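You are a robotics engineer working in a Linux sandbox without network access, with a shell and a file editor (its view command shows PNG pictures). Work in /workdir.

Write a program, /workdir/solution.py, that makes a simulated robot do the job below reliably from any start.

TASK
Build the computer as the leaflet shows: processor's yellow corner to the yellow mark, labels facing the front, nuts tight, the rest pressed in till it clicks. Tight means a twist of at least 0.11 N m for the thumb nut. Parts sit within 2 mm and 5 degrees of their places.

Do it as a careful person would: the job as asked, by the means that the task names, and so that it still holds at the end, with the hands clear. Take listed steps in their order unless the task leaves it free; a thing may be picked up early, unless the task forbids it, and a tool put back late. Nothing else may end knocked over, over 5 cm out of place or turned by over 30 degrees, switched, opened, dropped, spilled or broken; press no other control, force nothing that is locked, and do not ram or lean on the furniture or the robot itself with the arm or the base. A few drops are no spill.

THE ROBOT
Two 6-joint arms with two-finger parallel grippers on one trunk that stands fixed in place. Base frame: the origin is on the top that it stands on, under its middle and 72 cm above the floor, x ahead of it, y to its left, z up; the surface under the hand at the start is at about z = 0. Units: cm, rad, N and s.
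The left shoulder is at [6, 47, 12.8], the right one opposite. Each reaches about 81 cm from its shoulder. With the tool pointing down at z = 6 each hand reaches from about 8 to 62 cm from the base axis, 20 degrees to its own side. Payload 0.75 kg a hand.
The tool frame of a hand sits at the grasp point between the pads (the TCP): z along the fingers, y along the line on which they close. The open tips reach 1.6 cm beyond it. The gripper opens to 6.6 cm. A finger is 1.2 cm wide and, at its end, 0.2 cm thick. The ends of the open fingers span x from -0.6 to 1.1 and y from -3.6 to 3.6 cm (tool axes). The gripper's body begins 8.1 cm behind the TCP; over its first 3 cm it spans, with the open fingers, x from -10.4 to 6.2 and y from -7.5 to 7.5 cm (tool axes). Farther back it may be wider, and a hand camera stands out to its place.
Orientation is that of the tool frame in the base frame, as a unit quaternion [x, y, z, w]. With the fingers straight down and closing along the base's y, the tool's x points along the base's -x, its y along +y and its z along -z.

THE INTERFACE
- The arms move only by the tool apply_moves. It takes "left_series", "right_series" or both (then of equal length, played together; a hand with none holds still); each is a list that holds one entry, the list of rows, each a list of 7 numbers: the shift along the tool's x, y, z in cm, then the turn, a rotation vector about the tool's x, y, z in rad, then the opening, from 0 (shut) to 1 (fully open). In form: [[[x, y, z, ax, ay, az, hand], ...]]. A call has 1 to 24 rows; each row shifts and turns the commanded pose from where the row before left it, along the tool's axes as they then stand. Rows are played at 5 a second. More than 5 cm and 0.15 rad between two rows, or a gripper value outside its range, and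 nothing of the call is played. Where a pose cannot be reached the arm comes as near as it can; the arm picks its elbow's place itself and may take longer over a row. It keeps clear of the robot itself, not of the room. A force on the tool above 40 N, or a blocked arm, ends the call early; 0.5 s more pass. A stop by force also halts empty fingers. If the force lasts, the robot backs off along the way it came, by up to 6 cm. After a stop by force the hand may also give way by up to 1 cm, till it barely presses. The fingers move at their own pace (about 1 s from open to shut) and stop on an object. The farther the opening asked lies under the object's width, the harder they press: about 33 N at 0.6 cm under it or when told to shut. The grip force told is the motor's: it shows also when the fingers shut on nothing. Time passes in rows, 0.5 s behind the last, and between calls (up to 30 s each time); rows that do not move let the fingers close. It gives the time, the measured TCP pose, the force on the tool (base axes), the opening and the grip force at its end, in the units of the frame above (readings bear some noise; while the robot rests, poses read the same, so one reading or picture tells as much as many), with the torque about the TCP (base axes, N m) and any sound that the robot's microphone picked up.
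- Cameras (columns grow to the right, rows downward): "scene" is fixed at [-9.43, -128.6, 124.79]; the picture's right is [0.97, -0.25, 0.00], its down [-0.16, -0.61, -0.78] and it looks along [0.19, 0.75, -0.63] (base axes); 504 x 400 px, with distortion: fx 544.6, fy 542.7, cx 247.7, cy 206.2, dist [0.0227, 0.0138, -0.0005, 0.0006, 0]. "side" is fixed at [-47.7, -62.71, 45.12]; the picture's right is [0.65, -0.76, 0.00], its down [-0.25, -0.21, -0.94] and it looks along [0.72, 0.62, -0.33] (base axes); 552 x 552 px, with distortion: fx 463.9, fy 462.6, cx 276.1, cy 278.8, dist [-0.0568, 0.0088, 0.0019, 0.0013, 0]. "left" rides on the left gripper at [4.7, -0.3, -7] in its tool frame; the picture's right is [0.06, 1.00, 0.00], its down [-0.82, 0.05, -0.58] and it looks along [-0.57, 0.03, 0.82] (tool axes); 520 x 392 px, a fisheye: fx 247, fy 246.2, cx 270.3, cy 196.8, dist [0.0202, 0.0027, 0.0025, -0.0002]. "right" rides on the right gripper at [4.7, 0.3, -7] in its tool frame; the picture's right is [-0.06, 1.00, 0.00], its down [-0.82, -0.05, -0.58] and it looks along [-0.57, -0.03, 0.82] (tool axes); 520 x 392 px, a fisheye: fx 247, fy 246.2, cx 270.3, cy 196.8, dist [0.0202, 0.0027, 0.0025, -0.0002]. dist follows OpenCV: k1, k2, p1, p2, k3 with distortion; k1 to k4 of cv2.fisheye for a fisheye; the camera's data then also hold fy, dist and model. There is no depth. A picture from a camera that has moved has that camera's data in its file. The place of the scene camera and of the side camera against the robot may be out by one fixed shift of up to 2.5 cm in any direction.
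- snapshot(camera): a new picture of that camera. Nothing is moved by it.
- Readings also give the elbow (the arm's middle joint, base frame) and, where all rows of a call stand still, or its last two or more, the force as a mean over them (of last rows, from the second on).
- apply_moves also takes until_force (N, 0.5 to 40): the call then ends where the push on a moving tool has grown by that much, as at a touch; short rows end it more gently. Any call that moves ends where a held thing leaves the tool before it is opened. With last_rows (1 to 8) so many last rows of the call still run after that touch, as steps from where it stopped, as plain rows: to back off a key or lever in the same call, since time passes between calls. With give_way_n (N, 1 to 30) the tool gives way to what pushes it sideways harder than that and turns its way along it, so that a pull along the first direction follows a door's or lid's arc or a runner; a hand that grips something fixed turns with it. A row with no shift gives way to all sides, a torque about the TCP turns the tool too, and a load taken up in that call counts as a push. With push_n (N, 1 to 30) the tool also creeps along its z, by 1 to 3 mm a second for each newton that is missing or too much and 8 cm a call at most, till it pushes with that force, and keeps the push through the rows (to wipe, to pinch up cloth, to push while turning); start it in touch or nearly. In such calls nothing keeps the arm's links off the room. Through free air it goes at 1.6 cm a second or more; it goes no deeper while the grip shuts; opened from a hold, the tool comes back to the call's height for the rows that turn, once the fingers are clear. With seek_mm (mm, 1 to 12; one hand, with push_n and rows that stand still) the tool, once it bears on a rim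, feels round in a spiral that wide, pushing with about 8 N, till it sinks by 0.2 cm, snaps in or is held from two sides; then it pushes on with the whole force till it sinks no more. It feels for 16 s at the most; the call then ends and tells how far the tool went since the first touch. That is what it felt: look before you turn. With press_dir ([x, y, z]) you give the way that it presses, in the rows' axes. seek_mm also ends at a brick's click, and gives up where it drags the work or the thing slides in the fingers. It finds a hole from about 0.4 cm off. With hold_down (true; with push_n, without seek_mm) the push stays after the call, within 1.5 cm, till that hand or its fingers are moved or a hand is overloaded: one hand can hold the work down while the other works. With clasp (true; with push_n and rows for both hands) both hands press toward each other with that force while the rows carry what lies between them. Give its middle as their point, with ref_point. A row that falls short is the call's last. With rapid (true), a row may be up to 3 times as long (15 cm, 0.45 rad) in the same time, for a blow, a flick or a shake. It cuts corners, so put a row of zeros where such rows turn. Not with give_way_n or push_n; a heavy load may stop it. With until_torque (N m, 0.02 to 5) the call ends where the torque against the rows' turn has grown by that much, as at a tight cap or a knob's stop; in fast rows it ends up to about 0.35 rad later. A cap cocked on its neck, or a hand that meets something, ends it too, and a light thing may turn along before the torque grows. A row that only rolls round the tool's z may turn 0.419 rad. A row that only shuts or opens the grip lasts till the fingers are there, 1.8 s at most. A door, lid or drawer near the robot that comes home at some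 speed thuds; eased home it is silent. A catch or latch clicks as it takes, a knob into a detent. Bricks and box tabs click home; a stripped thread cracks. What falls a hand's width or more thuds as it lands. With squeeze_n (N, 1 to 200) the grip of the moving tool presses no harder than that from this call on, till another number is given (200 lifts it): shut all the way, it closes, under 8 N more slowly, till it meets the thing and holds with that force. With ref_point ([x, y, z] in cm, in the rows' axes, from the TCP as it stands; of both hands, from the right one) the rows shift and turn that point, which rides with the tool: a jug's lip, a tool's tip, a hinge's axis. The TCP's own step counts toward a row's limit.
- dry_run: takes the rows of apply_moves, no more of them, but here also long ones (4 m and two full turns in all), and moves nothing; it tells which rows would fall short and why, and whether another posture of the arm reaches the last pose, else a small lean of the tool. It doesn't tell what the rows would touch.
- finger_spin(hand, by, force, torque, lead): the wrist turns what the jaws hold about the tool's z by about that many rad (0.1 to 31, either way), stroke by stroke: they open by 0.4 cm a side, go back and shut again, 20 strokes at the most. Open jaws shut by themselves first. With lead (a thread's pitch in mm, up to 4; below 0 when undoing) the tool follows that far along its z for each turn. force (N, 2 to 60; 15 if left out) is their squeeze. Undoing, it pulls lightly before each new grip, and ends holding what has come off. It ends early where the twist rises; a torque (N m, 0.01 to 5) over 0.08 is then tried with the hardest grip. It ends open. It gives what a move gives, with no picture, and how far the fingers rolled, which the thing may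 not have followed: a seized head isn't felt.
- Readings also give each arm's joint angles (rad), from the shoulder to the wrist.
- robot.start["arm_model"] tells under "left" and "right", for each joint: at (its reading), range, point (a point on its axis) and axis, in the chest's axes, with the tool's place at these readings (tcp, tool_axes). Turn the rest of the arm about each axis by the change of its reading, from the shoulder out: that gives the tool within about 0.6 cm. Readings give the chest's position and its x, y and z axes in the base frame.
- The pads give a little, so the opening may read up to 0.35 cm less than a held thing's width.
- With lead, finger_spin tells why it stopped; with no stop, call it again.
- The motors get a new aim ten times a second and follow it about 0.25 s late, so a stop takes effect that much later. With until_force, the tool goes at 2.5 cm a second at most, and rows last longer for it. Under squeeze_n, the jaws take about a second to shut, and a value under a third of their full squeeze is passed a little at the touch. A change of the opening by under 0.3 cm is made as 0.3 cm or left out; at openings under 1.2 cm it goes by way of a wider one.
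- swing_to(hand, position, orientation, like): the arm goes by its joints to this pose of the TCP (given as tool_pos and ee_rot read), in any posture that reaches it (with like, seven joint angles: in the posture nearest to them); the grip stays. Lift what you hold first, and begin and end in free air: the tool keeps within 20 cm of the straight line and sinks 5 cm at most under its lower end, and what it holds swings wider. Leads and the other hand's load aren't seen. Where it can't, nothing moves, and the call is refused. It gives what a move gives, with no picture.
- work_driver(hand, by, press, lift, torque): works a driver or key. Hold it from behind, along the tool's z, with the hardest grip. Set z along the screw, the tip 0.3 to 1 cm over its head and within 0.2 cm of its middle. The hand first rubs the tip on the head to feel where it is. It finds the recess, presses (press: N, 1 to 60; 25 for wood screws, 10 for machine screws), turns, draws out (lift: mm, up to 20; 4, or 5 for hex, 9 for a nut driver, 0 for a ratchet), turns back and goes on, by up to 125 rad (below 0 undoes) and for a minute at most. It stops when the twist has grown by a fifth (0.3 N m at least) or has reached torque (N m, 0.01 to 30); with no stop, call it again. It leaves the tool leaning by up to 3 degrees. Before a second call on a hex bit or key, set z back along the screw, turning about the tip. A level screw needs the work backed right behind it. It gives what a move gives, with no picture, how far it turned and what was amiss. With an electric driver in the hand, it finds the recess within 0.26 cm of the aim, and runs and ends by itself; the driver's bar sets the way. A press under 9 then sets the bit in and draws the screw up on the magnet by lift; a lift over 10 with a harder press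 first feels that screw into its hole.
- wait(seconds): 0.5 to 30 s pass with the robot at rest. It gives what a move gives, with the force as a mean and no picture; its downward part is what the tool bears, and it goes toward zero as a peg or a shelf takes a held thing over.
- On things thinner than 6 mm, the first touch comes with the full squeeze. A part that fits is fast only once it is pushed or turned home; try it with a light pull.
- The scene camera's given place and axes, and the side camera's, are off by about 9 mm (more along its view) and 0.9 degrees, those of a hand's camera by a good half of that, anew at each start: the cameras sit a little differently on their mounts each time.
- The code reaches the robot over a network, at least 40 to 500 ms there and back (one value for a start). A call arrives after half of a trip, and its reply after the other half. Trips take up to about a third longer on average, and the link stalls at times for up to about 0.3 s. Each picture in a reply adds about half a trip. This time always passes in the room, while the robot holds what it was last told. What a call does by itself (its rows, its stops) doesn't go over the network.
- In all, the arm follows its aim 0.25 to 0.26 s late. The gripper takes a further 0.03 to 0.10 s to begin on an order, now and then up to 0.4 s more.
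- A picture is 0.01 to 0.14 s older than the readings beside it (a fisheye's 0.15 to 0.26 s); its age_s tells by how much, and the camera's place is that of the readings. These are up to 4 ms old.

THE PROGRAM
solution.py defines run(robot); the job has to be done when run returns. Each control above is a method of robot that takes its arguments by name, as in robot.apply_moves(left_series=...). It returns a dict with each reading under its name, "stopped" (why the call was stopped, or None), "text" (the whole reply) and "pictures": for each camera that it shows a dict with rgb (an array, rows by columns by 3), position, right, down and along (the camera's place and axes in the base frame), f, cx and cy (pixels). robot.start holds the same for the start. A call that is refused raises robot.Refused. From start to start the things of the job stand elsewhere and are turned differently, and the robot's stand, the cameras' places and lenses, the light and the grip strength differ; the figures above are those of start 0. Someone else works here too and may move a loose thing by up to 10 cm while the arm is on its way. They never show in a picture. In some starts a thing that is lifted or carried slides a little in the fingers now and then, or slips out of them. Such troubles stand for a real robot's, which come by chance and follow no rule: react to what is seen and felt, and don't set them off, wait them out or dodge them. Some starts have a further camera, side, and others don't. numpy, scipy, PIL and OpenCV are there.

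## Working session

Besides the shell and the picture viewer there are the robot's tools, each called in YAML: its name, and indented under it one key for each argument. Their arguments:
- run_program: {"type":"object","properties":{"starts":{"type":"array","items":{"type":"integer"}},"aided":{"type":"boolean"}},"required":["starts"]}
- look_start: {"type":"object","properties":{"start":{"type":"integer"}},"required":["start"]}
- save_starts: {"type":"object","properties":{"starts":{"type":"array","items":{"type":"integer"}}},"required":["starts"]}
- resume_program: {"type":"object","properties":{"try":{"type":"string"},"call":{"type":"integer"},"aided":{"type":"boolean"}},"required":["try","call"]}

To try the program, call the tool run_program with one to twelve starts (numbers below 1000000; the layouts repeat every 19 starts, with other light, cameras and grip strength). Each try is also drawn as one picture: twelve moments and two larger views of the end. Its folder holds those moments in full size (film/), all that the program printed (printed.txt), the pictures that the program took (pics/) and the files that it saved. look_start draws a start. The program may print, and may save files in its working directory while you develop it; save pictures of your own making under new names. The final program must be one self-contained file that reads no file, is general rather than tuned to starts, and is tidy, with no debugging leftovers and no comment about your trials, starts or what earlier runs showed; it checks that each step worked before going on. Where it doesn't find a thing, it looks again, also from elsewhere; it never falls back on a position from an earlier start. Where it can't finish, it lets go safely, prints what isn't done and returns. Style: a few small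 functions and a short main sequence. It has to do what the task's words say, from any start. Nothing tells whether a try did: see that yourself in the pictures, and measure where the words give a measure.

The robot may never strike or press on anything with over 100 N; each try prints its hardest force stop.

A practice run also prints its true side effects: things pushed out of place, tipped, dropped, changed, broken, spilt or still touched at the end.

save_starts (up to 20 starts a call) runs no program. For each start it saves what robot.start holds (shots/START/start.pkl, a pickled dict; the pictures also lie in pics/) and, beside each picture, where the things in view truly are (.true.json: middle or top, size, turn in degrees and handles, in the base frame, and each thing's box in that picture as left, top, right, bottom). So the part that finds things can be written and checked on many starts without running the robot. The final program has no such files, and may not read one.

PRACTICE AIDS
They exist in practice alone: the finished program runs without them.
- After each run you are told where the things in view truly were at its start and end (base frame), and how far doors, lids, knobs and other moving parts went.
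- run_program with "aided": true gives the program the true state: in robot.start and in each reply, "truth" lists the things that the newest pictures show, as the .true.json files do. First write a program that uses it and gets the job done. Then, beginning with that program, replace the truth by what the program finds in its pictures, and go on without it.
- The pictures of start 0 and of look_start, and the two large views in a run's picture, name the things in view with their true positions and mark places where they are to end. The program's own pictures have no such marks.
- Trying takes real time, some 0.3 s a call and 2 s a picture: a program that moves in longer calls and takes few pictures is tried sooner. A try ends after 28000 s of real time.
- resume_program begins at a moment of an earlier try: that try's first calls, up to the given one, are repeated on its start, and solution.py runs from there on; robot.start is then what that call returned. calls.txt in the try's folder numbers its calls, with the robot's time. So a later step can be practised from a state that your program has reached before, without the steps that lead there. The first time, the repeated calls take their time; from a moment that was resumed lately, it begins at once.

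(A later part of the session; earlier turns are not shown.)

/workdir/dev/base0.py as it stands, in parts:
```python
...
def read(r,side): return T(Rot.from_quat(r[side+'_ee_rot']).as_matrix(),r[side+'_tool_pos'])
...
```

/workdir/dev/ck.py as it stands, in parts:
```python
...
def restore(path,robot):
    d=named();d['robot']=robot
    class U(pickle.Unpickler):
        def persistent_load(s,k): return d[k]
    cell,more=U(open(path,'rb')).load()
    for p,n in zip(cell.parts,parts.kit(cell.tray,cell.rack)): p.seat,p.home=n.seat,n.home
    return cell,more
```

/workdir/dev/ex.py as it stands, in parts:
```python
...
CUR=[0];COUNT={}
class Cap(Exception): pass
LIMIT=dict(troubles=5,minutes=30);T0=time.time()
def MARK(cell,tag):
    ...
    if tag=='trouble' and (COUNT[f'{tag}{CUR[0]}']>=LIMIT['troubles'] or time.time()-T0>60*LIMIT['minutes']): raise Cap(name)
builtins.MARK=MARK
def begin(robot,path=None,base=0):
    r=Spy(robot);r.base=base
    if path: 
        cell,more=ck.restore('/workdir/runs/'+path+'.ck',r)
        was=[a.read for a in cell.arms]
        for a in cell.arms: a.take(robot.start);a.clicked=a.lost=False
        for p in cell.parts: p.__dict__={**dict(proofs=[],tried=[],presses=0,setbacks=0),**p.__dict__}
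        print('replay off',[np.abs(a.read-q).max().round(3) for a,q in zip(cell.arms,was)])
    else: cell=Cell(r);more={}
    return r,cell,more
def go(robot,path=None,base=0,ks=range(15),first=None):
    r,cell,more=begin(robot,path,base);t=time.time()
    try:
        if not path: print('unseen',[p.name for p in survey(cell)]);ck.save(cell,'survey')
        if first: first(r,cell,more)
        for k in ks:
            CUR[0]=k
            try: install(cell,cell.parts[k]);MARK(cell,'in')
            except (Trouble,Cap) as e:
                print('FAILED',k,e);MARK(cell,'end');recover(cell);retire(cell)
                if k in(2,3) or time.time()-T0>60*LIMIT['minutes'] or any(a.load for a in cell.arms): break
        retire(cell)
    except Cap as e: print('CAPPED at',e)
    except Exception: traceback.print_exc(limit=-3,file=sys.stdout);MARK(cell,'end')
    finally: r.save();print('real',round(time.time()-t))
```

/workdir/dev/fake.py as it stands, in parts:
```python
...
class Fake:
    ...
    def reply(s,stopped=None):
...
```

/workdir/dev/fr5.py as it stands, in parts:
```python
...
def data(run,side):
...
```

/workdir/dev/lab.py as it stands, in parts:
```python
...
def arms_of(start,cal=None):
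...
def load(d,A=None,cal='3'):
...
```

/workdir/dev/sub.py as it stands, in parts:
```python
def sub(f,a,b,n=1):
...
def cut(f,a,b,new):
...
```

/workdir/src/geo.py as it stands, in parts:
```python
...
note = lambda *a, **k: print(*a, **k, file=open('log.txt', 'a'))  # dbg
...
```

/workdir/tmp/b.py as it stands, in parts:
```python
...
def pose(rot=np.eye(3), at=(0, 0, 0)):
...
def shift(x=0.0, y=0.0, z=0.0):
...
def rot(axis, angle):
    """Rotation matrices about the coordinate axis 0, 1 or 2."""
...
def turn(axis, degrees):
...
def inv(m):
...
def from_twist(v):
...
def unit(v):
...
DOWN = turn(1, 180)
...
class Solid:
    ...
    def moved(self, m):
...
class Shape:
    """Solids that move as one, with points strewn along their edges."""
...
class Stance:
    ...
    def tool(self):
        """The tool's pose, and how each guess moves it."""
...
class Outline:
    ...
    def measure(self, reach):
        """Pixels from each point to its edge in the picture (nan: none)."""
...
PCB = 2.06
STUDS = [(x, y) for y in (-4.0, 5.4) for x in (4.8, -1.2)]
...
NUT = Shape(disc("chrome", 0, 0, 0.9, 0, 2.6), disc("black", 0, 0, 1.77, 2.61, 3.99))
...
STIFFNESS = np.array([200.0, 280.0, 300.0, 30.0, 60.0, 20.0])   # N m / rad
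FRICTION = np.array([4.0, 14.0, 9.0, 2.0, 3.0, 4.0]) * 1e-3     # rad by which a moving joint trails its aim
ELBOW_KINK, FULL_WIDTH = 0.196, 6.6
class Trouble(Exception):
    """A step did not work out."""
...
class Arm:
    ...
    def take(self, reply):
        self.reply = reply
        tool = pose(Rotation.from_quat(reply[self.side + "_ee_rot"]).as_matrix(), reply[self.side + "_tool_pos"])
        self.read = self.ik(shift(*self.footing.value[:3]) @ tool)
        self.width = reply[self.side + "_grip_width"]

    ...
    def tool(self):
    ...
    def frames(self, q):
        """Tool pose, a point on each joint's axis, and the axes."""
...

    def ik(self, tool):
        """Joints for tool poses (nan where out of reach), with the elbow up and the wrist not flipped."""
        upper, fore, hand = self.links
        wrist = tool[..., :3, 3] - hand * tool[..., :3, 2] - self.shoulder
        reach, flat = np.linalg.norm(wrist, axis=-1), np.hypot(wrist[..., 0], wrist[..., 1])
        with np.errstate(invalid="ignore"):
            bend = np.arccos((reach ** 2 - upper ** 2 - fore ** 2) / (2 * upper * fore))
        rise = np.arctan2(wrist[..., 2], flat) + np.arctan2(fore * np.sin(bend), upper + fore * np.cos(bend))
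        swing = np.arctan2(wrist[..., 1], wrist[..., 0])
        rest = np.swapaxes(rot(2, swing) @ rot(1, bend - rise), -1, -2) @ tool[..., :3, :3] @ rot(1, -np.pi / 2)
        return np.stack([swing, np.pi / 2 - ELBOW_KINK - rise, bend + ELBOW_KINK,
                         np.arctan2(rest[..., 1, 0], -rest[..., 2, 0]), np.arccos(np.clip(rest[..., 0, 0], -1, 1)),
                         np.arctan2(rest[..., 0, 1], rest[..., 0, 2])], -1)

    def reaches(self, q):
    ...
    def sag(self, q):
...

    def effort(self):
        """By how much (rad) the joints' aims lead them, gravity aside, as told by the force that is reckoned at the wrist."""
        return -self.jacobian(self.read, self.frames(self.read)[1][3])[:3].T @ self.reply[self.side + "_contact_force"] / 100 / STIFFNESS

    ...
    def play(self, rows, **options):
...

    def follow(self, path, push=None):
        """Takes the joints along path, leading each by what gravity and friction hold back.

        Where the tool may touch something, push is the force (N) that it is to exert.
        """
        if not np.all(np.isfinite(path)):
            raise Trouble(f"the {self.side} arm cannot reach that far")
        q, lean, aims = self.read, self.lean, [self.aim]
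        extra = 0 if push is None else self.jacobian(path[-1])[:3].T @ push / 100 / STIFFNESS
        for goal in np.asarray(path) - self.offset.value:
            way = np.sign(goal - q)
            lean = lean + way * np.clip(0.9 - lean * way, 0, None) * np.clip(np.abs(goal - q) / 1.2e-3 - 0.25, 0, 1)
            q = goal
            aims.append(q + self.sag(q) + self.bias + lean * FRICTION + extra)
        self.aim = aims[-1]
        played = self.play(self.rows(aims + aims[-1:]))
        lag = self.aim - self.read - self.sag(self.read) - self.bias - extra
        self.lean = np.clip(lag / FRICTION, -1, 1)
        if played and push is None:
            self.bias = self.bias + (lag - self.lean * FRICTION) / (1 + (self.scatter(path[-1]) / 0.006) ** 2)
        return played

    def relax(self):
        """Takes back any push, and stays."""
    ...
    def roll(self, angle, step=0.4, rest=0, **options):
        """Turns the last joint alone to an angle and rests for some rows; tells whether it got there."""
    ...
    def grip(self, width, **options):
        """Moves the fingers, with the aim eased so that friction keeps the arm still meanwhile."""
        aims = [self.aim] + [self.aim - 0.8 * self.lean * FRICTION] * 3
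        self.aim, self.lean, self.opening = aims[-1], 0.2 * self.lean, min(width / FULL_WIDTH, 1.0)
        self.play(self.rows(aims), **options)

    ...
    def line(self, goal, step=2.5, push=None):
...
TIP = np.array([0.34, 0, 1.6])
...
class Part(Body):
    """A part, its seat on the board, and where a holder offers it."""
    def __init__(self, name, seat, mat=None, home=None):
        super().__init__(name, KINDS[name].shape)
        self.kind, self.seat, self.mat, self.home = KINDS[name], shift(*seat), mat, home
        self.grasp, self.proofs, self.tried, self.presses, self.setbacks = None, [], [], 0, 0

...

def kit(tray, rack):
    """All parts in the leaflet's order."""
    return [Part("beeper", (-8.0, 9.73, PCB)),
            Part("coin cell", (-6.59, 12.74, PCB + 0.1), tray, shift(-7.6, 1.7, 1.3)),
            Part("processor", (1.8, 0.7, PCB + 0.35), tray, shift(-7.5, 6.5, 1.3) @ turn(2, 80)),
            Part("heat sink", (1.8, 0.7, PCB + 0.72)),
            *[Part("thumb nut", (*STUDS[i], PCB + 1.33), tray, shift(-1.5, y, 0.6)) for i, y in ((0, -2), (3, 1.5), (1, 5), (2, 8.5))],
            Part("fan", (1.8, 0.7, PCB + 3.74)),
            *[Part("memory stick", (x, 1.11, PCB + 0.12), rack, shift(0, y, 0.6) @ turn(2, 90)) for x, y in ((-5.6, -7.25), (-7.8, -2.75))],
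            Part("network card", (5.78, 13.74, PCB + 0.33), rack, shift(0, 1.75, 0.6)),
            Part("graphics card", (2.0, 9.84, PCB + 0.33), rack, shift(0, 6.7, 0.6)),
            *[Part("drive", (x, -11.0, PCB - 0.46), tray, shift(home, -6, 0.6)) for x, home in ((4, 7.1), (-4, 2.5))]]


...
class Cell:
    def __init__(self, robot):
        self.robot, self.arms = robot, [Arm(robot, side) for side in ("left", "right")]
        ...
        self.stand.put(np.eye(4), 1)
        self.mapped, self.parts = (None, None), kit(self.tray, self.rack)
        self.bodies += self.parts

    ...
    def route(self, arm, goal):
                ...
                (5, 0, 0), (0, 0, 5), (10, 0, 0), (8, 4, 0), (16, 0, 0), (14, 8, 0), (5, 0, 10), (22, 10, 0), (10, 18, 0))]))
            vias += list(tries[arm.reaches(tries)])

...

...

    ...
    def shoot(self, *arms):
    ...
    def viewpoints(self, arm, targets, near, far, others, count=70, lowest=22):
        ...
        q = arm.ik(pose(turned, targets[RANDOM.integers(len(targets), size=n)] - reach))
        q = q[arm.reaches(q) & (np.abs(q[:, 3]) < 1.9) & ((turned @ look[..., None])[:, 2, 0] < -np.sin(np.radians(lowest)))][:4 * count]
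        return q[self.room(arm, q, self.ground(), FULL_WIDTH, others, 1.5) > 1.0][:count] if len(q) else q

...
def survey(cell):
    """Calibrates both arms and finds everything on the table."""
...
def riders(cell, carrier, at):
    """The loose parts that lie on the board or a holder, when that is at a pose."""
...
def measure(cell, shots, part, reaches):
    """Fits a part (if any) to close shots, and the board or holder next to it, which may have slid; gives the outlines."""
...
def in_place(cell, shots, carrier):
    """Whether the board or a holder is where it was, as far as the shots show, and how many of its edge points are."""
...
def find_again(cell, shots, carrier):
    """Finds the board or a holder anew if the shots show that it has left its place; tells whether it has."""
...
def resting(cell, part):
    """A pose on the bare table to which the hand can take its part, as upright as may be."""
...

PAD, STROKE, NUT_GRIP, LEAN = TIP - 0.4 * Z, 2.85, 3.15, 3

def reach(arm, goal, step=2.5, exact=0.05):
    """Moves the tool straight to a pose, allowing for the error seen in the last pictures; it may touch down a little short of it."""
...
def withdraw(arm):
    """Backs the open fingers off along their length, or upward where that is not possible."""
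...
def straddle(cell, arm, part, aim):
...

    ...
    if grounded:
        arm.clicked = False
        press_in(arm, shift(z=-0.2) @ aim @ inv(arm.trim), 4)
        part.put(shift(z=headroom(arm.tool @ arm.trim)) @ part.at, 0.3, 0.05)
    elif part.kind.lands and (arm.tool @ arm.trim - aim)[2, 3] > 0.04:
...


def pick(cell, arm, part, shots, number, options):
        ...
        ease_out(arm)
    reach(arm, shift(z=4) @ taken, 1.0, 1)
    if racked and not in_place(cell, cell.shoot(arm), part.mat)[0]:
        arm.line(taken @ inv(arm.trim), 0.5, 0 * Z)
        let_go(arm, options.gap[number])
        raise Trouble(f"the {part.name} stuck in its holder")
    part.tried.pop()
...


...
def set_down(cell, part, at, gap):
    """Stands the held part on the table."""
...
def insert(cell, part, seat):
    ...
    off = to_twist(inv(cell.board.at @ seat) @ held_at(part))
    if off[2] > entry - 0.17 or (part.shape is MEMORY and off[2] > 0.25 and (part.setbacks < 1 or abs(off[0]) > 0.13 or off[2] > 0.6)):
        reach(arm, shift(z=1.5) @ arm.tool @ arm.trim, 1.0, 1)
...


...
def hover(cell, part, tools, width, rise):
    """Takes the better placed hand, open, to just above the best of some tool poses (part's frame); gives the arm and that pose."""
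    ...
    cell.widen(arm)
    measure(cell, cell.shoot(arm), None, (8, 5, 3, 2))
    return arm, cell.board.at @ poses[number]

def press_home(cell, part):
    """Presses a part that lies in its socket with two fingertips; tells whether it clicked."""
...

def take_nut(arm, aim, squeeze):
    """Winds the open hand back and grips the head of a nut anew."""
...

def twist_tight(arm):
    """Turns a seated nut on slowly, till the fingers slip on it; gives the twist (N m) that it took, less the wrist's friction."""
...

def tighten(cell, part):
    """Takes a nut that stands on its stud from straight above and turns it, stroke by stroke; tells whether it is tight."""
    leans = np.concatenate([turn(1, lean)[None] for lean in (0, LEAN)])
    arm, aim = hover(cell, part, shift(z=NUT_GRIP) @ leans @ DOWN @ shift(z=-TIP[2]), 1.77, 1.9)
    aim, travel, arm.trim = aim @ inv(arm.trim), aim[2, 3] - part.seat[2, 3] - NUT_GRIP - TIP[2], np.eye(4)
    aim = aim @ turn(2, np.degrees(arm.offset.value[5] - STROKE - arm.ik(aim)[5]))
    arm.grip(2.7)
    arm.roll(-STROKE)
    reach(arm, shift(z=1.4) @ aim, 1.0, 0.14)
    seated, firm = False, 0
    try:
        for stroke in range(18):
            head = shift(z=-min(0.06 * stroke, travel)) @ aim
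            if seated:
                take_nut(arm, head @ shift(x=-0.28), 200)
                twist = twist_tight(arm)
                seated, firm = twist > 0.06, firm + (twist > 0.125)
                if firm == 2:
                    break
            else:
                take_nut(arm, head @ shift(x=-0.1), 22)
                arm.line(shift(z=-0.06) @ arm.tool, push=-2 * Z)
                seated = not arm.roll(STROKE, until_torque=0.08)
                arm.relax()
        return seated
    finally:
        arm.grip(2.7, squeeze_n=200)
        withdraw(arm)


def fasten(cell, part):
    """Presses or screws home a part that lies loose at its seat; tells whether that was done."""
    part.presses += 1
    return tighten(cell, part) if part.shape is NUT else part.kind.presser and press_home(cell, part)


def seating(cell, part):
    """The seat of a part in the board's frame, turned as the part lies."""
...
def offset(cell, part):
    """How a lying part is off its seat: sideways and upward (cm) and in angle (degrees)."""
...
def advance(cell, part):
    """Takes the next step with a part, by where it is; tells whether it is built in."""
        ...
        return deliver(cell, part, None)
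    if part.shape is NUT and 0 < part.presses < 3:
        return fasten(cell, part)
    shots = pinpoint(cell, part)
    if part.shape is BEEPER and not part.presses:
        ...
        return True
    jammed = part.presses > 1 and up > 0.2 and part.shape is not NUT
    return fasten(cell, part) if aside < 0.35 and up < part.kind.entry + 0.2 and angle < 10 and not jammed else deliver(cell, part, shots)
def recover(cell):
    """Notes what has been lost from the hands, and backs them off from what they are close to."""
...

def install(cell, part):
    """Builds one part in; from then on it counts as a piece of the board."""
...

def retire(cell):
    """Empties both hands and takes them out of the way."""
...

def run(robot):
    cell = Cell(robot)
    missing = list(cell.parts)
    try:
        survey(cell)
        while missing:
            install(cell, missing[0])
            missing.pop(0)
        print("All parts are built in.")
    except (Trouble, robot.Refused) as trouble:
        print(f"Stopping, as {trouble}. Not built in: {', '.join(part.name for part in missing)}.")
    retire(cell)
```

View /workdir/tmp/m.png

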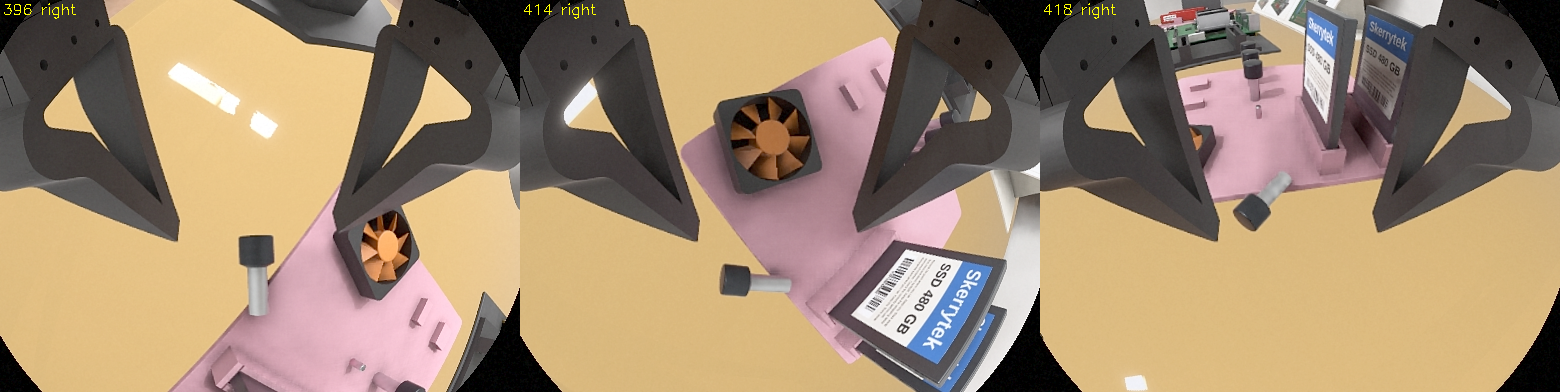

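```bash
cd /workdir/dev; cat > t27.py <<'E'
from t15 import *
R=[]
for run in ('052_start29','052_start30','052_start31','052_start32','051_start28'):
    D=pickle.load(open(f'/workdir/runs/{run}/data.pkl','rb'));A=arms_of(D['start'],None)
    for s,a in A.items():
        prev=None
        for n,k,r in D['log']:
            if 't' not in r: continue
            a.take(r)
            if not np.all(np.isfinite(a.read)): continue
            if prev is not None and s+'_series' in k and len(k)==1 and not r['stopped'] and r[s+'_grip_width']>2.8 and r[s+'_tool_pos'][2]>4.5:
                rows=np.array(k[s+'_series'][0])
                if 3<len(rows)<24 and not rows[-1,:6].any():
                    t=a.fk(a.read);back=a.ik(t@inv(from_twist(rows[-2,:6])))
                    pts=a.frames(a.read)[1];out=np.linalg.norm((pts[3]-pts[[0,2]])[:,:2],axis=1)
                    R.append((*(a.read-back)[:3],*a.effort()[:3],*out,np.linalg.norm((t[:3,3]-pts[0])[:2]),(pts[2]-pts[0])[:2]@unit((pts[3]-pts[0])[:2]),int(run[-2:]),s=='left'))
            prev=a.read
R=np.array(R);R=R[np.isfinite(R).all(1)];print(len(R))
for j,col,edges in ((0,6,(0,15,22,30,38,46,60)),(1,6,(0,15,22,30,38,46,60)),(2,7,(0,12,18,22,26,29,34))):
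    print('joint',j)
    for a,b in zip(edges,edges[1:]):
        m=(R[:,col]>a)&(R[:,col]<=b);up=m&(R[:,j]>.004);dn=m&(R[:,j]<-.004)
        if up.sum()>2 and dn.sum()>2: print(a,b,up.sum(),dn.sum(),(1e3*np.array([np.median(R[up,3+j]),np.median(R[dn,3+j]),R[up,3+j].std(),R[dn,3+j].std()])).round(1))
for st in np.unique(R[:,10]):
  for sd in(0,1):
    m=(R[:,10]==st)&(R[:,11]==sd)
    print(st,sd,[np.linalg.lstsq(np.c_[np.sign(R[k,j]),np.sign(R[k,j])*R[k,c]/30,np.ones(k.sum())],1e3*R[k,3+j],rcond=None)[0].round(1) for j,c in((0,6),(1,6),(2,7)) for k in[m&(abs(R[:,j])>.004)]])
E
python t27.py
```

```text
597
joint 0
joint 1
46 60 3 42 [  6.6 -13.9   1.    1.7]
joint 2
26 29 3 19 [ 4.7 -5.9  1.2  1.1]
29 34 4 26 [ 0.6 -6.2  0.5  0.8]
28.0 0 [array([-0.4,  1.1,  0.4]), array([ 1.4,  6.2, -1.4]), array([ 7.6, -3.9, -2.1])]
28.0 1 [array([0., 0., 0.]), array([-2.6,  8.1, -3. ]), array([ 4.6,  1.3, -0.1])]
29.0 0 [array([ 0.7,  0.2, -0.7]), array([-0.5,  9.2,  0.5]), array([ 5.8, -1.9, -2.5])]
29.0 1 [array([0., 0., 0.]), array([ 3.2,  4.2, -3.2]), array([-0.4,  7.2,  0.4])]
30.0 0 [array([-10.7,  12.2,  10.7]), array([14.4, -2.8, -4.6]), array([ 21.3, -18.5,  -2.8])]
30.0 1 [array([0., 0., 0.]), array([-0.5,  8.4,  0.5]), array([ 0. ,  5.9, -0. ])]
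31.0 0 [array([ 0.5,  0.7, -0.5]), array([ 1.4,  6. , -1.4]), array([11.7, -7.7, -2.3])]
31.0 1 [array([0., 0., 0.]), array([ 25.6, -31.9, -25.6]), array([  57.1, -122.6,  -57.1])]
32.0 0 [array([ 0.5,  0.8, -0.5]), array([ 2.2,  5.8, -2.2]), array([ 5.7, -4.5, -5.7])]
32.0 1 [array([0., 0., 0.]), array([ 4.6,  2.7, -2.3]), array([10.8, -5.9, -0.5])]
```

```bash
cd /workdir/dev; python - <<'E'
s=open('t27.py').read()
s=s.replace("if 3<len(rows)<24 and","if 1<len(rows)<7 and").replace("back=a.ik(t@inv(from_twist(rows[-2,:6])))","back=prev").replace(" and r[s+'_grip_width']>2.8 and r[s+'_tool_pos'][2]>4.5"," and r[s+'_tool_pos'][2]>3")
s=s.replace("'051_start28'","'051_start28','046_start22','046_start23','050_start24','050_start25'")
open('t27.py','w').write(s)
E
python t27.py
```

```text
4467
joint 0
0 15 4 4 [ 0.4 -1.2  0.5  1.1]
15 22 19 32 [ 0.  -0.7  0.9  0.8]
22 30 25 47 [ 0.4 -0.6  1.   0.8]
30 38 54 39 [ 0.5 -0.4  1.   0.7]
38 46 62 64 [ 0.5 -0.8  1.4  1.8]
46 60 105 167 [ 0.6 -0.4  1.6  1.5]
joint 1
0 15 5 7 [ 1.9 -2.9  0.4  0.7]
15 22 13 50 [ 2.4 -5.8  1.2  1.3]
22 30 76 75 [ 4.1 -7.1  1.   1.8]
30 38 129 110 [ 5.3 -9.3  3.9  1.6]
38 46 138 101 [  5.7 -10.5   4.4   6.2]
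46 60 345 311 [  6.5 -12.2   7.7   8.4]
joint 2
18 22 11 9 [ 4.4 -4.2  0.7  2.4]
22 26 221 142 [ 4.8 -5.3  3.1  2.6]
26 29 286 291 [ 4.4 -5.5  3.9  3.4]
29 34 601 485 [ 3.5 -4.5  3.9  4.3]
22.0 0 [array([ 1.3, -0.5, -0. ]), array([ 3.9,  2.1, -1.7]), array([ 5.5, -1.9,  0. ])]
22.0 1 [array([-0.3,  1. ,  0.6]), array([-1.7,  8.1, -1.3]), array([ 8.9, -3.8, -0.2])]
23.0 0 [array([ 1.2, -0.3,  0.2]), array([ 2.9,  3.5, -0.3]), array([11.5, -8.1,  0.4])]
23.0 1 [array([ 1.5, -1. ,  0.2]), array([-0.2,  6.4, -1.4]), array([ 6.1, -1.3,  0.6])]
24.0 0 [array([-0.8,  1.3,  0.3]), array([ 0.3,  5.1, -2.6]), array([10.9, -6.9, -0.7])]
24.0 1 [array([ 0.9, -0.3, -0.3]), array([ 2.6,  4.3, -2.6]), array([ 5.5, -0.9, -0.3])]
25.0 0 [array([ 2.8, -1.1,  0.8]), array([ 0.2,  5. , -2.2]), array([ 2.9,  2.1, -0.1])]
25.0 1 [array([-2.4,  2.1, -0.1]), array([ 0.9,  6.2, -1.4]), array([14.8, -9.6, -0.6])]
28.0 0 [array([ 0.7, -0.2,  0.1]), array([ 3.6,  2.9, -0.7]), array([ 13. , -10.4,   0.7])]
28.0 1 [array([-1.3,  1.4, -0.2]), array([11.9, -2.6, -1.1]), array([ 18.1, -14.6,  -0.2])]
29.0 0 [array([-0.3,  0.5, -0.3]), array([-0.5,  6. , -1.2]), array([ 7. , -4.1,  0.2])]
29.0 1 [array([ 1.7, -0.5, -0.5]), array([10.4, -1. , -1.5]), array([ 22.1, -18.7,  -0. ])]
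30.0 0 [array([0.5, 0.4, 0. ]), array([3.7, 2.6, 0.1]), array([10.7, -7.5,  0.7])]
30.0 1 [array([ 0.6, -0.2, -0. ]), array([ 1.5,  4.6, -0.4]), array([ 8.5, -4.4,  0.4])]
31.0 0 [array([ 1.3, -0.5,  0.3]), array([ 1.8,  4.1, -1.5]), array([11. , -7.7, -0.6])]
31.0 1 [array([ 1.5, -1. , -0.4]), array([12.4, -3.4, -0.7]), array([ 28.6, -27.1,  -0.1])]
32.0 0 [array([ 0.6, -0.1,  0.1]), array([ 4.2,  2.1, -1.5]), array([12.1, -8.4, -0.1])]
32.0 1 [array([-0.4,  0.6, -0.2]), array([0.9, 5.4, 0. ]), array([ 6.2, -1.5,  0.6])]
```

```bash
cd /workdir/dev; cat > e.py <<'E'
from sub import *
sub('arm.py','FRICTION = np.array([4.0, 14.0, 9.0, 2.0, 3.0, 4.0]) * 1e-3     # rad by which a moving joint trails its aim','FRICTION = np.array([4.0, 4.6, 6.3, 2.0, 3.0, 4.0]) * 1e-3      # rad by which an unloaded joint trails its aim')
sub('arm.py','self.read = self.ik(shift(*self.footing.value[:3]) @ tool)','self.read = self.ik(shift(*self.footing.value[:3]) @ tool, 0.9999)')
sub('arm.py','''    def ik(self, tool):
        """Joints for tool poses (nan where out of reach), with''','''    def ik(self, tool, stretch=np.inf):
        """Joints for tool poses (nan where out of reach, unless the elbow's stretch is limited), with''')
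sub('arm.py','np.arccos((reach ** 2 - upper ** 2 - fore ** 2) / (2 * upper * fore))','np.arccos(np.minimum((reach ** 2 - upper ** 2 - fore ** 2) / (2 * upper * fore), stretch))')
sub('arm.py','''    def effort(self):''','''    def friction(self, q):
        return FRICTION - 0.45 * self.sag(q)

    def effort(self):''')
sub('arm.py','def follow(self, path, push=None):','def follow(self, path, push=None, **options):')
sub('arm.py','lean * FRICTION + extra)','lean * self.friction(q) + extra)')
sub('arm.py','self.play(self.rows(aims + aims[-1:]))','self.play(self.rows(aims + aims[-1:]), **options)')
sub('arm.py','np.clip(lag / FRICTION, -1, 1)','np.clip(lag / self.friction(q), -1, 1)')
sub('arm.py','(lag - self.lean * FRICTION)','(lag - self.lean * self.friction(q))')
sub('arm.py','0.8 * self.lean * FRICTION','0.8 * self.lean * self.friction(self.read)')
sub('cell.py','q = q[arm.reaches(q) & (np.abs(q[:, 3]) < 1.9) &','q = q[arm.reaches(q) & (q[:, 2] > 0.6) & (np.abs(q[:, 3]) < 1.9) &')
sub('cell.py','list(tries[arm.reaches(tries)])','list(tries[arm.reaches(tries) & (tries[:, 2] > 0.5)])')
sub('cell.py','''        self.mapped, self.parts = (None, None), kit(self.tray, self.rack)
''','''        self.mapped, self.steps = (None, None), leaflet_steps(self.tray, self.rack)
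        self.parts = [part for step in self.steps for part in step]
''')
sub('parts.py','self.grasp, self.proofs, self.tried, self.presses, self.setbacks = None, [], [], 0, 0','self.grasp, self.proofs, self.tried = None, [], []\n        self.attempts = self.presses = self.turned = 0')
cut('parts.py','def kit(',None,'''def leaflet_steps(tray, rack):
    """The parts that each step of the leaflet builds in."""
    return [[Part("beeper", (-8.0, 9.73, PCB)), Part("coin cell", (-6.59, 12.74, PCB + 0.1), tray, shift(-7.6, 1.7, 1.3))],
            [Part("processor", (1.8, 0.7, PCB + 0.35), tray, shift(-7.5, 6.5, 1.3) @ turn(2, 80))],
            [Part("heat sink", (1.8, 0.7, PCB + 0.72))],
            [Part("thumb nut", (*STUDS[i], PCB + 1.33), tray, shift(-1.5, y, 0.6)) for i, y in ((0, -2), (3, 1.5), (1, 5), (2, 8.5))],
            [Part("fan", (1.8, 0.7, PCB + 3.74))],
            [Part("memory stick", (x, 1.11, PCB + 0.12), rack, shift(0, y, 0.6) @ turn(2, 90)) for x, y in ((-5.6, -7.25), (-7.8, -2.75))],
            [Part("network card", (5.78, 13.74, PCB + 0.33), rack, shift(0, 1.75, 0.6)),
             Part("graphics card", (2.0, 9.84, PCB + 0.33), rack, shift(0, 6.7, 0.6))],
            [Part("drive", (x, -11.0, PCB - 0.46), tray, shift(home, -6, 0.6)) for x, home in ((4, 7.1), (-4, 2.5))]]
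''')
sub('work.py','part.setbacks < 1','part.attempts < 2')
sub('work.py','PAD, STROKE, NUT_GRIP, LEAN = TIP - 0.4 * Z, 2.85, 3.15, 3','PAD = TIP - 0.4 * Z')
sub('work.py','''    reach(arm, shift(z=4) @ taken, 1.0, 1)
    if racked and not in_place(cell, cell.shoot(arm), part.mat)[0]:
''','''    arm.line(shift(z=4) @ taken @ inv(arm.trim), 1.0, 0 * Z)
    if (arm.tool @ arm.trim - taken)[2, 3] < 2.6 or (racked and not in_place(cell, cell.shoot(arm), part.mat)[0]):
        note('    lifted', (arm.tool @ arm.trim - taken)[:3, 3])  # dbg
''')
sub('work.py','stuck in its holder','is stuck')
sub('work.py','''    measure(cell, cell.shoot(arm), None, (8, 5, 3, 2))
''','''    shots = cell.shoot(arm)
    measure(cell, shots, None, (8, 5, 3, 2))
    if find_again(cell, shots, cell.board):
        raise Trouble("the board has been moved")
''')
sub('work.py','''    arm.clicked = False
    arm.line(shift(z=-0.4) @ arm.tool, 0.5, 0 * Z)
''','''    arm.clicked, part.presses = False, part.presses + 1
    arm.line(shift(z=-0.4) @ arm.tool, 0.5, 0 * Z)
''')
cut('work.py','def take_nut(','def twist_tight(','''STROKE, FREE_TURN = 2.85, 33                    # rad: the wrist's roll to either side, and how far a nut turns well short of its seat
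NUT_GRIP, NUT_OFFSET, NUT_CLEAR = 3.15, 0.28, 3.1   # cm: the tips' height on a nut, its distance from the roll axis in a firm grip, the opening


def take_nut(arm, aim, squeeze):
    """Winds the open hand back and grips the head of a nut anew."""
    arm.grip(NUT_CLEAR)
    arm.roll(-STROKE)
    for attempt in range(2):
        off = (arm.tool - aim)[:3, 3]
        if attempt or np.hypot(*off[:2]) > 0.16 or abs(off[2]) > 0.35:
            reach(arm, aim, 1.0, 0.09)
        arm.grip(0, squeeze_n=squeeze)
        if 1.55 < arm.width < 2.0 and abs((arm.tool - aim)[2, 3]) < 0.5:
            return
        arm.grip(NUT_CLEAR)
    raise Trouble("the thumb nut was missed")


def run_down(arm, part, head):
    """Turns a nut by one stroke: a long and quick one, or near its seat a slow one in a firm grip. Tells whether it met the seat."""
    if part.turned < FREE_TURN:
        take_nut(arm, head @ shift(x=-0.1), 22)
        arm.line(shift(z=-0.06) @ arm.tool, push=-2 * Z)
        free = arm.roll(STROKE, until_torque=0.06)
    else:
        take_nut(arm, head @ shift(x=-NUT_OFFSET), 200)
        free = arm.follow(arm.ik(arm.tool @ shift(x=NUT_OFFSET) @ pose(rot(2, 0.135 * np.arange(22))) @ shift(x=-NUT_OFFSET)), -2 * Z, until_torque=0.06)
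    part.turned += arm.read[5] + STROKE
    note(f"    {part.turned:.1f}{'' if free else '*'} {arm.width:.2f} {arm.tool[2, 3] - head[2, 3]:.2f}", end='')  # dbg
    if arm.width < 1.5:
        raise Trouble("the thumb nut slipped from the fingers")
    arm.relax()
    return not free


''')
cut('work.py','def tighten(','def seating(','''def tighten(cell, part):
    """Takes a nut that stands on its stud from straight above and turns it, stroke by stroke; tells whether it is tight."""
    arm, aim = hover(cell, part, shift(z=NUT_GRIP) @ np.array([turn(1, 0), turn(1, 3)]) @ DOWN @ shift(z=-TIP[2]), 1.77, 1.9)
    aim, travel, arm.trim = aim @ inv(arm.trim), aim[2, 3] - part.seat[2, 3] - NUT_GRIP - TIP[2], np.eye(4)
    aim = aim @ turn(2, np.degrees(arm.offset.value[5] - STROKE - arm.ik(aim)[5]))
    arm.grip(NUT_CLEAR)
    arm.roll(-STROKE)
    reach(arm, shift(z=1.4) @ aim, 1.0, 0.14)
    note('    lean', np.degrees(np.arccos(-aim[2, 2])).round(1), 'j3', arm.ik(aim)[2].round(2))  # dbg
    seated, firm = False, 0
    try:
        for _ in range(20):
            head = shift(z=-min(0.0105 * part.turned, travel)) @ aim
            if not seated:
                seated = run_down(arm, part, head)
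                continue
            take_nut(arm, head @ shift(x=-NUT_OFFSET), 200)
            twist = twist_tight(arm)
            if arm.width < 1.5:
                raise Trouble("the thumb nut slipped from the fingers")
            seated, firm = twist > 0.06, firm + (twist > 0.125)
            if firm == 2:
                break
        part.turned *= seated
        return seated
    finally:
        arm.grip(NUT_CLEAR, squeeze_n=200)
        withdraw(arm)


def fasten(cell, part):
    """Presses or screws home a part that lies loose at its seat; tells whether that was done."""
    return tighten(cell, part) if part.shape is NUT else part.kind.presser and press_home(cell, part)


''')
sub('work.py','''    if part.shape is NUT and 0 < part.presses < 3:
        return fasten(cell, part)
''','''    if part.turned:
        return tighten(cell, part)
''')
sub('work.py','jammed = part.presses > 1 and up > 0.2 and part.shape is not NUT','jammed = part.presses > 1 and up > 0.2')
cut('work.py','def install(','def retire(','''def build(cell, step):
    """Builds in the parts of one step, which from then on count as pieces of the board. One that cannot be taken waits for the others."""
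    while step:
        part = step[0]
        part.attempts += 1
        builtins.CUR[0] = cell.parts.index(part)  # dbg
        if part.attempts > 14:
            raise Trouble(f"the {part.name} could not be built in")
        try:
            if part.holder and part.attempts % 4 == 0 and part.kind.stands:
                set_down(cell, part, resting(cell, part), 0.5)
            if advance(cell, part):
                at = seating(cell, step.pop(0))
                cell.board.shape, part.base = Shape(*cell.board.shape.solids, *[solid.moved(at) for solid in part.shape.solids]), None
                mark(cell, 'in')  # dbg
        except (Trouble, ValueError) as trouble:
            print(f"{part.name}: trying again, as {trouble}")
            isinstance(trouble, ValueError) and __import__('traceback').print_exc(limit=-4, file=__import__('sys').stdout)  # dbg
            note(f"!! {trouble}", [(arm.reply['stopped'] or '')[:70] for arm in cell.arms]); mark(cell, 'trouble')  # dbg
            recover(cell)
            if not part.holder and part not in riders(cell, cell.board, cell.board.at):
                step.append(step.pop(0))


''')
cut('work.py','def run(robot):',None,'''def run(robot):
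    cell = Cell(robot)
    try:
        survey(cell)
        for step in cell.steps:
            build(cell, step)
        print("All parts are built in.")
    except (Trouble, robot.Refused) as trouble:
        print(f"Stopping, as {trouble}. Not built in: {', '.join(part.name for step in cell.steps for part in step)}.")
    retire(cell)
''')
E
python e.py; python - <<'E'
s=open('/workdir/dev/ex.py').read()
s=s.replace("builtins.MARK=MARK","builtins.MARK=MARK;builtins.CUR=CUR").replace("presses=0,setbacks=0","presses=0,attempts=0,turned=0")
a=s.index("        for k in ks:");b=s.index("        retire(cell)\n    except Cap")
s=s[:a]+"""        for g in ((0,1),(2,),(3,),(4,5,6,7),(8,),(9,10),(11,12),(13,14)):
            step=[cell.parts[k] for k in g if k in ks]
            while step:
                try: build(cell,step)
                except (Trouble,Cap) as e:
                    k=CUR[0];print('FAILED',k,e);MARK(cell,'end');recover(cell);retire(cell);step.remove(cell.parts[k])
                    if k in(2,3) or time.time()-T0>60*LIMIT['minutes'] or any(a.load for a in cell.arms): raise Cap('end')
"""+s[b:]
open('/workdir/dev/ex.py','w').write(s)
s=open('/workdir/dev/ck.py').read()
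s=s.replace("parts.kit(cell.tray,cell.rack)","sum(parts.leaflet_steps(cell.tray,cell.rack),[])")
open('/workdir/dev/ck.py','w').write(s)
E
grep -n "FRICTION\|LEAN\b" ../src/*.py; python build.py /workdir/tmp/b.py && python chk.py /workdir/tmp/b.py; cat fake.py | head -40
```

```text
../src/arm.py:9:FRICTION = np.array([4.0, 4.6, 6.3, 2.0, 3.0, 4.0]) * 1e-3      # rad by which an unloaded joint trails its aim
../src/arm.py:122:        return FRICTION - 0.45 * self.sag(q)
2101 lines
unused ['run'] ['__builtins__', '__doc__', 'run']
twice []
"""offline stand-in for the robot: kinematics with offsets, own renderer, kinematic grasps (development only)"""
import sys;sys.path.insert(0,'/workdir/dev')
from hook import *
from cell import *
import copy
class Fake:
    class Refused(Exception): pass
    def __init__(s,n,things=None,seed=0):
        s.start=pickle.load(open(f'/workdir/shots/{n}/start.pkl','rb'));s.rng=np.random.default_rng(seed);s.t=0;s.calls=0;s.pics=0
        s.arms={k:Arm(s,k) for k in('left','right')};s.nom={k:Arm(s,k) for k in s.arms};s.cmd={}
        for k,a in s.arms.items():
            a.offset.value=s.rng.normal(size=6)*.025;a.footing.value[:3]=s.rng.normal(size=3)*(.4,.4,.1);a.mount_error.value=s.rng.normal(size=6)*a.mount_error.spread*.7
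            s.cmd[k]=a.read+a.sag(a.read)
        s.bodies=[];s.sound=''
        for name,shape,at in things or [('board',BOARD,shift(33.8,4)),('desk',DESK,shift(33.8,4)),('leaflet',LEAFLET,shift(53.6,10.6)),('stand',STAND,np.eye(4))]:
            b=Body(name,shape);b.put(at,1);s.bodies.append(b)
    def reply(s,stopped=None):
        r=dict(t=s.t,stopped=stopped,text=s.sound);s.sound='';s.calls+=1
        for k,a in s.arms.items():
            T=s.nom[k].fk(a.read);r[k+'_tool_pos']=T[:3,3].tolist();r[k+'_ee_rot']=Rotation.from_matrix(T[:3,:3]).as_quat().tolist();r[k+'_grip_width']=a.width;r[k+'_grip_force']=30*(a.load is not None)
            r[k+'_contact_force']=[0,0,0];r[k+'_wrist_torque']=[0,0,0]
        return r
    def wait(s,seconds): s.t+=seconds;return s.reply()
    def grip(s,a,opening): a.width=opening*6.6
    def step(s,a,q,opt): a.read=q
    def apply_moves(s,**opt):
        for k,a in s.arms.items():
            rows=opt.get(k+'_series',[[]])[0];assert len(rows)<=24
            for row in rows:
                assert np.all(np.isfinite(row)) and np.linalg.norm(row[:3])<=5 and np.linalg.norm(row[3:6])<=.15 and 0<=row[6]<=1,row
                q=s.nom[k].ik(s.nom[k].fk(s.cmd[k])@from_twist(np.array(row[:6])));s.t+=.2
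                if not np.all((q>JOINT_LOW-.2)&(q<JOINT_HIGH+.1)): print('FAKE: row falls short',q);return s.reply('fell short')
                s.cmd[k]=q;e=q-a.sag(q)-a.read;s.step(a,a.read+np.sign(e)*np.clip(np.abs(e)-FRICTION*.9,0,None)+s.rng.normal(size=6)*4e-4*(np.abs(e)>FRICTION),opt);s.grip(a,row[6])
        s.t+=.5;return s.reply()
    def snapshot(s,camera):
        s.pics+=1;a=s.arms[camera];C=a.tool@a.mount@from_twist(a.mount_error.value);px=np.stack(np.mgrid[:392,:520][::-1],-1);rays=a.lens.rays(px).reshape(-1,3)@C[:3,:3].T
        placed=[(b.shape,(b.holder.tool if b.holder else np.eye(4))@b.at) for b in s.bodies]+[p for x in s.arms.values() for p in limbs(x,x.joints,x.width,x.tool)]
        d,m=trace(placed,C[:3,3],rays);col=np.array([v[0] for v in MATERIALS.values()],float);col[0]=(60,58,55);im=col[m];im[np.isinf(d)]=(200,198,190)
        im=cv2.GaussianBlur(im.reshape(392,520,3),(0,0),.7)+s.rng.normal(size=(392,520,3))*3
        return dict(pictures={camera:dict(s.start['pictures'][camera],rgb=im.clip(0,255).astype(np.uint8))})
```

run_program:
  starts: [33,34,35,36,37,38,46,47,48,49,50,51]

```text
start 33: the simulator could not run this start; take another

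start 34: the program ran to its end; ended at 2243 s after 1017 calls; force stops 0; side effects: none; picture: runs/053_start34/film.png
truly, at the start (base frame, cm): processor middle [21.1, -24.5, 1.5], turned -12.0 degrees; heat sink middle [51.8, -32.7, 1.7], turned 179.0 degrees; thumb nut middle [27.2, -22.6, 2.6], turned -92.0 degrees; thumb nut middle [27.1, -26.1, 2.6], turned -92.0 degrees; thumb nut middle [27.0, -29.6, 2.6], turned -92.0 degrees; thumb nut middle [25.6, -41.8, 1.5], turned -152.0 degrees; cooling fan middle [39.0, -24.0, 1.4], turned 1.0 degrees; memory stick middle [29.5, 30.8, 2.3], turned 9.0 degrees; memory stick middle [30.2, 26.3, 2.3], turned 9.0 degrees; graphics card middle [28.0, 40.8, 4.1], turned -81.0 degrees; network card middle [52.8, 23.7, 0.4], turned -122.0 degrees; disk drive middle [30.8, -37.2, 5.6], turned -92.0 degrees; disk drive middle [35.4, -37.4, 5.6], turned -92.0 degrees; coin cell middle [20.9, -29.3, 1.5], turned -92.0 degrees; beeper middle [5.5, -9.0, 0.6], turned 59.0 degrees; mainboard frame middle [28.8, -1.0, 2.5], turned -90.0 degrees
truly, at the end (base frame, cm): processor middle [31.2, -0.9, 2.5], turned -92.0 degrees; heat sink middle [31.1, -1.0, 4.4], turned -92.0 degrees; thumb nut middle [34.3, 3.7, 5.3], turned 73.0 degrees; thumb nut middle [28.0, -5.5, 5.3], turned -114.0 degrees; thumb nut middle [28.3, 3.9, 5.3], turned 59.0 degrees; thumb nut middle [34.0, -5.7, 5.3], turned 124.0 degrees; cooling fan middle [39.0, -24.0, 1.4], turned 1.0 degrees; memory stick middle [29.5, 30.8, 2.3], turned 9.0 degrees; memory stick middle [30.2, 26.3, 2.3], turned 9.0 degrees; graphics card middle [28.0, 40.8, 4.1], turned -81.0 degrees; disk drive middle [30.8, -37.2, 5.6], turned -92.0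 degrees; disk drive middle [35.4, -37.4, 5.6], turned -92.0 degrees; coin cell middle [23.2, 11.4, 2.4], turned 133.0 degrees; beeper middle [21.7, 8.5, 2.6], turned 91.0 degrees; card holder middle [29.1, 33.5, 1.3], turned -81.0 degrees; parts holder middle [28.5, -31.1, 1.3], turned -92.0 degrees
unseen []
thumb nut: trying again, as the thumb nut slipped from the fingers
FAILED 7 trouble7
CAPPED at end
real 1953

start 35: the simulator could not run this start; take another

start 36: the simulator could not run this start; take another

start 37: the program ran to its end; ended at 3677 s after 1698 calls; force stops 0; side effects: none; picture: runs/053_start37/film.png
truly, at the start (base frame, cm): processor middle [30.3, -18.3, 1.5], turned -12.0 degrees; heat sink middle [43.9, -21.4, 2.3], turned -89.0 degrees; thumb nut middle [36.3, -16.6, 2.6], turned -92.0 degrees; thumb nut middle [36.2, -20.1, 2.6], turned -92.0 degrees; thumb nut middle [36.1, -23.6, 2.6], turned -92.0 degrees; thumb nut middle [38.2, -41.1, 0.9], turned 64.0 degrees; cooling fan middle [50.3, -42.7, 0.8], turned -86.0 degrees; memory stick middle [29.8, 32.0, 2.3], turned -14.0 degrees; memory stick middle [28.7, 27.6, 2.3], turned -14.0 degrees; graphics card middle [32.2, 41.8, 4.1], turned -104.0 degrees; network card middle [18.3, 30.3, 0.9], turned -135.0 degrees; disk drive middle [39.8, -31.2, 5.6], turned -92.0 degrees; disk drive middle [44.4, -31.4, 5.6], turned -92.0 degrees; coin cell middle [30.0, -23.1, 1.5], turned -92.0 degrees; beeper middle [17.1, -7.5, 0.6], turned -48.0 degrees; mainboard frame middle [33.8, 4.0, 2.5], turned -90.0 degrees
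truly, at the end (base frame, cm): processor middle [36.2, 5.5, 2.5], turned -88.0 degrees; heat sink middle [36.3, 5.6, 4.4], turned 93.0 degrees; thumb nut middle [39.0, 10.3, 5.3], turned 4.0 degrees; thumb nut middle [33.4, 0.6, 5.3], turned 81.0 degrees; thumb nut middle [33.0, 10.0, 5.3], turned 8.0 degrees; thumb nut middle [39.4, 0.9, 5.3], turned -133.0 degrees; cooling fan middle [36.3, 5.6, 6.6], turned -177.0 degrees; memory stick middle [26.6, 5.4, 3.9], turned -87.0 degrees; memory stick middle [28.8, 5.5, 3.9], turned -87.0 degrees; graphics card middle [36.0, 15.2, 5.9], turned -87.0 degrees; network card middle [39.6, 19.3, 5.5], turned -87.0 degrees; disk drive middle [30.9, -6.5, 6.6], turned -88.0 degrees; disk drive middle [38.9, -6.1, 6.6], turned -88.0 degrees; coin cell middle [27.3, 17.1, 2.4], turned 119.0 degrees; beeper middle [26.0, 14.0, 2.6], turned -32.0 degrees; card holder middle [30.5, 34.7, 1.3], turned -104.0 degrees
unseen []
thumb nut: trying again, as the thumb nut slipped from the fingers
thumb nut: trying again, as the thumb nut slipped from the fingers
thumb nut: trying again, as the thumb nut slipped from the fingers
real 2782

start 38: the simulator could not run this start; take another

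start 46: the simulator could not run this start; take another

start 47: the program ran to its end; ended at 2440 s after 1191 calls; force stops 0; side effects: none; picture: runs/053_start47/film.png
truly, at the start (base frame, cm): processor middle [27.2, -24.0, 1.5], turned -9.0 degrees; heat sink middle [11.2, -28.2, 1.7], turned -90.0 degrees; thumb nut middle [33.1, -21.8, 2.6], turned -89.0 degrees; thumb nut middle [33.2, -25.3, 2.6], turned -89.0 degrees; thumb nut middle [33.3, -28.8, 2.6], turned -89.0 degrees; thumb nut middle [33.4, -32.3, 2.6], turned -89.0 degrees; cooling fan middle [46.6, -39.1, 1.2], turned -88.0 degrees; memory stick middle [33.5, 35.2, 2.3], turned 33.0 degrees; memory stick middle [36.0, 31.4, 2.3], turned 33.0 degrees; graphics card middle [28.0, 43.7, 4.1], turned -57.0 degrees; network card middle [47.1, 5.5, 0.4], turned 88.0 degrees; disk drive middle [37.5, -36.2, 5.6], turned -89.0 degrees; disk drive middle [42.1, -36.1, 5.6], turned -89.0 degrees; coin cell middle [27.2, -28.8, 1.5], turned -89.0 degrees; beeper middle [15.1, 0.1, 0.6], turned -128.0 degrees; mainboard frame middle [33.8, 4.0, 2.5], turned -90.0 degrees
truly, at the end (base frame, cm): processor middle [35.3, 5.1, 2.5], turned -90.0 degrees; heat sink middle [35.4, 5.1, 4.4], turned 91.0 degrees; thumb nut middle [38.3, 9.8, 5.3], turned 55.0 degrees; thumb nut middle [32.4, 0.3, 5.3], turned -8.0 degrees; thumb nut middle [32.3, 9.7, 5.3], turned 41.0 degrees; thumb nut middle [38.4, 0.4, 5.3], turned -39.0 degrees; cooling fan middle [35.4, 5.1, 6.5], turned -179.0 degrees; memory stick middle [33.5, 35.2, 2.3], turned 33.0 degrees; memory stick middle [11.5, 9.7, 0.3], turned -75.0 degrees; graphics card middle [28.0, 43.7, 4.1], turned -57.0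 degrees; network card middle [47.1, 5.5, 0.4], turned 88.0 degrees; disk drive middle [37.5, -36.2, 5.6], turned -89.0 degrees; disk drive middle [42.1, -36.1, 5.6], turned -89.0 degrees; coin cell middle [26.9, 17.0, 2.4], turned 2.0 degrees; beeper middle [25.5, 14.0, 2.6], turned -67.0 degrees; card holder middle [32.0, 37.5, 1.3], turned -57.0 degrees
unseen []
thumb nut: trying again, as the thumb nut did not go in
memory stick: trying again, as the memory stick did not go in
FAILED 9 trouble9
CAPPED at end
real 2145

start 48: the simulator could not run this start; take another

start 49: the program ran to its end; ended at 2496 s after 1207 calls; force stops 0; side effects: none; picture: runs/053_start49/film.png
truly, at the start (base frame, cm): processor middle [21.2, -18.5, 1.5], turned -11.0 degrees; heat sink middle [43.5, -27.0, 1.8], turned -63.0 degrees; thumb nut middle [27.3, -15.7, 1.5], turned -37.0 degrees; thumb nut middle [27.2, -20.2, 2.6], turned -91.0 degrees; thumb nut middle [27.1, -23.7, 2.6], turned -91.0 degrees; thumb nut middle [27.0, -27.2, 2.6], turned -91.0 degrees; cooling fan middle [10.3, 5.2, 0.8], turned -104.0 degrees; memory stick middle [31.7, 32.9, 2.3], turned -27.0 degrees; memory stick middle [29.7, 28.9, 2.3], turned -27.0 degrees; graphics card middle [36.2, 42.0, 4.1], turned -117.0 degrees; network card middle [30.8, 39.9, 2.9], turned -94.0 degrees; disk drive middle [30.9, -31.3, 5.6], turned -91.0 degrees; disk drive middle [35.5, -31.4, 5.6], turned -91.0 degrees; coin cell middle [21.0, -23.3, 1.5], turned -91.0 degrees; beeper middle [17.3, -42.0, 0.6], turned -127.0 degrees; mainboard frame middle [33.8, 4.0, 2.5], turned -90.0 degrees
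truly, at the end (base frame, cm): processor middle [36.7, 5.2, 2.5], turned -90.0 degrees; heat sink middle [36.6, 5.1, 4.4], turned -90.0 degrees; thumb nut middle [39.7, 9.8, 5.3], turned -50.0 degrees; thumb nut middle [33.6, 0.5, 5.3], turned -172.0 degrees; thumb nut middle [33.7, 9.9, 5.3], turned 4.0 degrees; thumb nut middle [39.6, 0.4, 5.3], turned -27.0 degrees; cooling fan middle [17.3, 7.9, 0.8], turned -105.0 degrees; memory stick middle [31.7, 32.9, 2.3], turned -27.0 degrees; memory stick middle [29.7, 28.9, 2.3], turned -27.0 degrees; graphics card middle [36.2, 42.0, 4.1], turned -117.0 degrees; network card middle [30.8, 39.9, 2.9], turned -94.0 degrees; disk drive middle [30.9, -31.3, 5.6], turned -91.0 degrees; disk drive middle [35.5, -31.4, 5.6], turned -91.0 degrees; coin cell middle [28.3, 17.2, 2.4], turned 59.0 degrees; card holder middle [32.9, 35.4, 1.3], turned -117.0 degrees; parts holder middle [28.5, -25.2, 1.3], turned -91.0 degrees
unseen []
thumb nut: trying again, as the thumb nut did not go in
thumb nut: trying again, as the thumb nut slipped from the fingers
thumb nut: trying again, as the thumb nut slipped from the fingers
thumb nut: trying again, as the thumb nut slipped from the fingers
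thumb nut: trying again, as the thumb nut slipped from the fingers
thumb nut: trying again, as the thumb nut slipped from the fingers
FAILED 7 trouble7
CAPPED at end
real 2108

start 50: the simulator could not run this start; take another

start 51: the simulator could not run this start; take another
```

```bash
cd /workdir; free -m; df -h . | tail -1; for d in runs/053_*; do echo $d $(ls $d | wc -l) $(cat $d/ck.txt 2>/dev/null | tail -1) $(stat -c %y $d | cut -c12-19); done; du -sh runs; cat /sys/fs/cgroup/memory.max /sys/fs/cgroup/cpu.max 2>/dev/null
```

```text
               total        used        free      shared  buff/cache   available
Mem:            3984         362        2806          13        1055        3621
Swap:              0           0           0
/dev/vda        252G   27G   55G  34% /
runs/053_start33 3 00:11:56
runs/053_start34 35 end7 1014 00:45:21
runs/053_start35 3 00:11:45
runs/053_start36 3 00:11:45
runs/053_start37 58 in14 1694 00:59:00
runs/053_start38 3 00:11:58
runs/053_start46 3 00:11:45
runs/053_start47 42 end9 1183 00:48:02
runs/053_start48 3 00:11:58
runs/053_start49 41 end7 1205 00:47:56
runs/053_start50 3 00:12:16
runs/053_start51 3 00:12:16
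26G	runs
```

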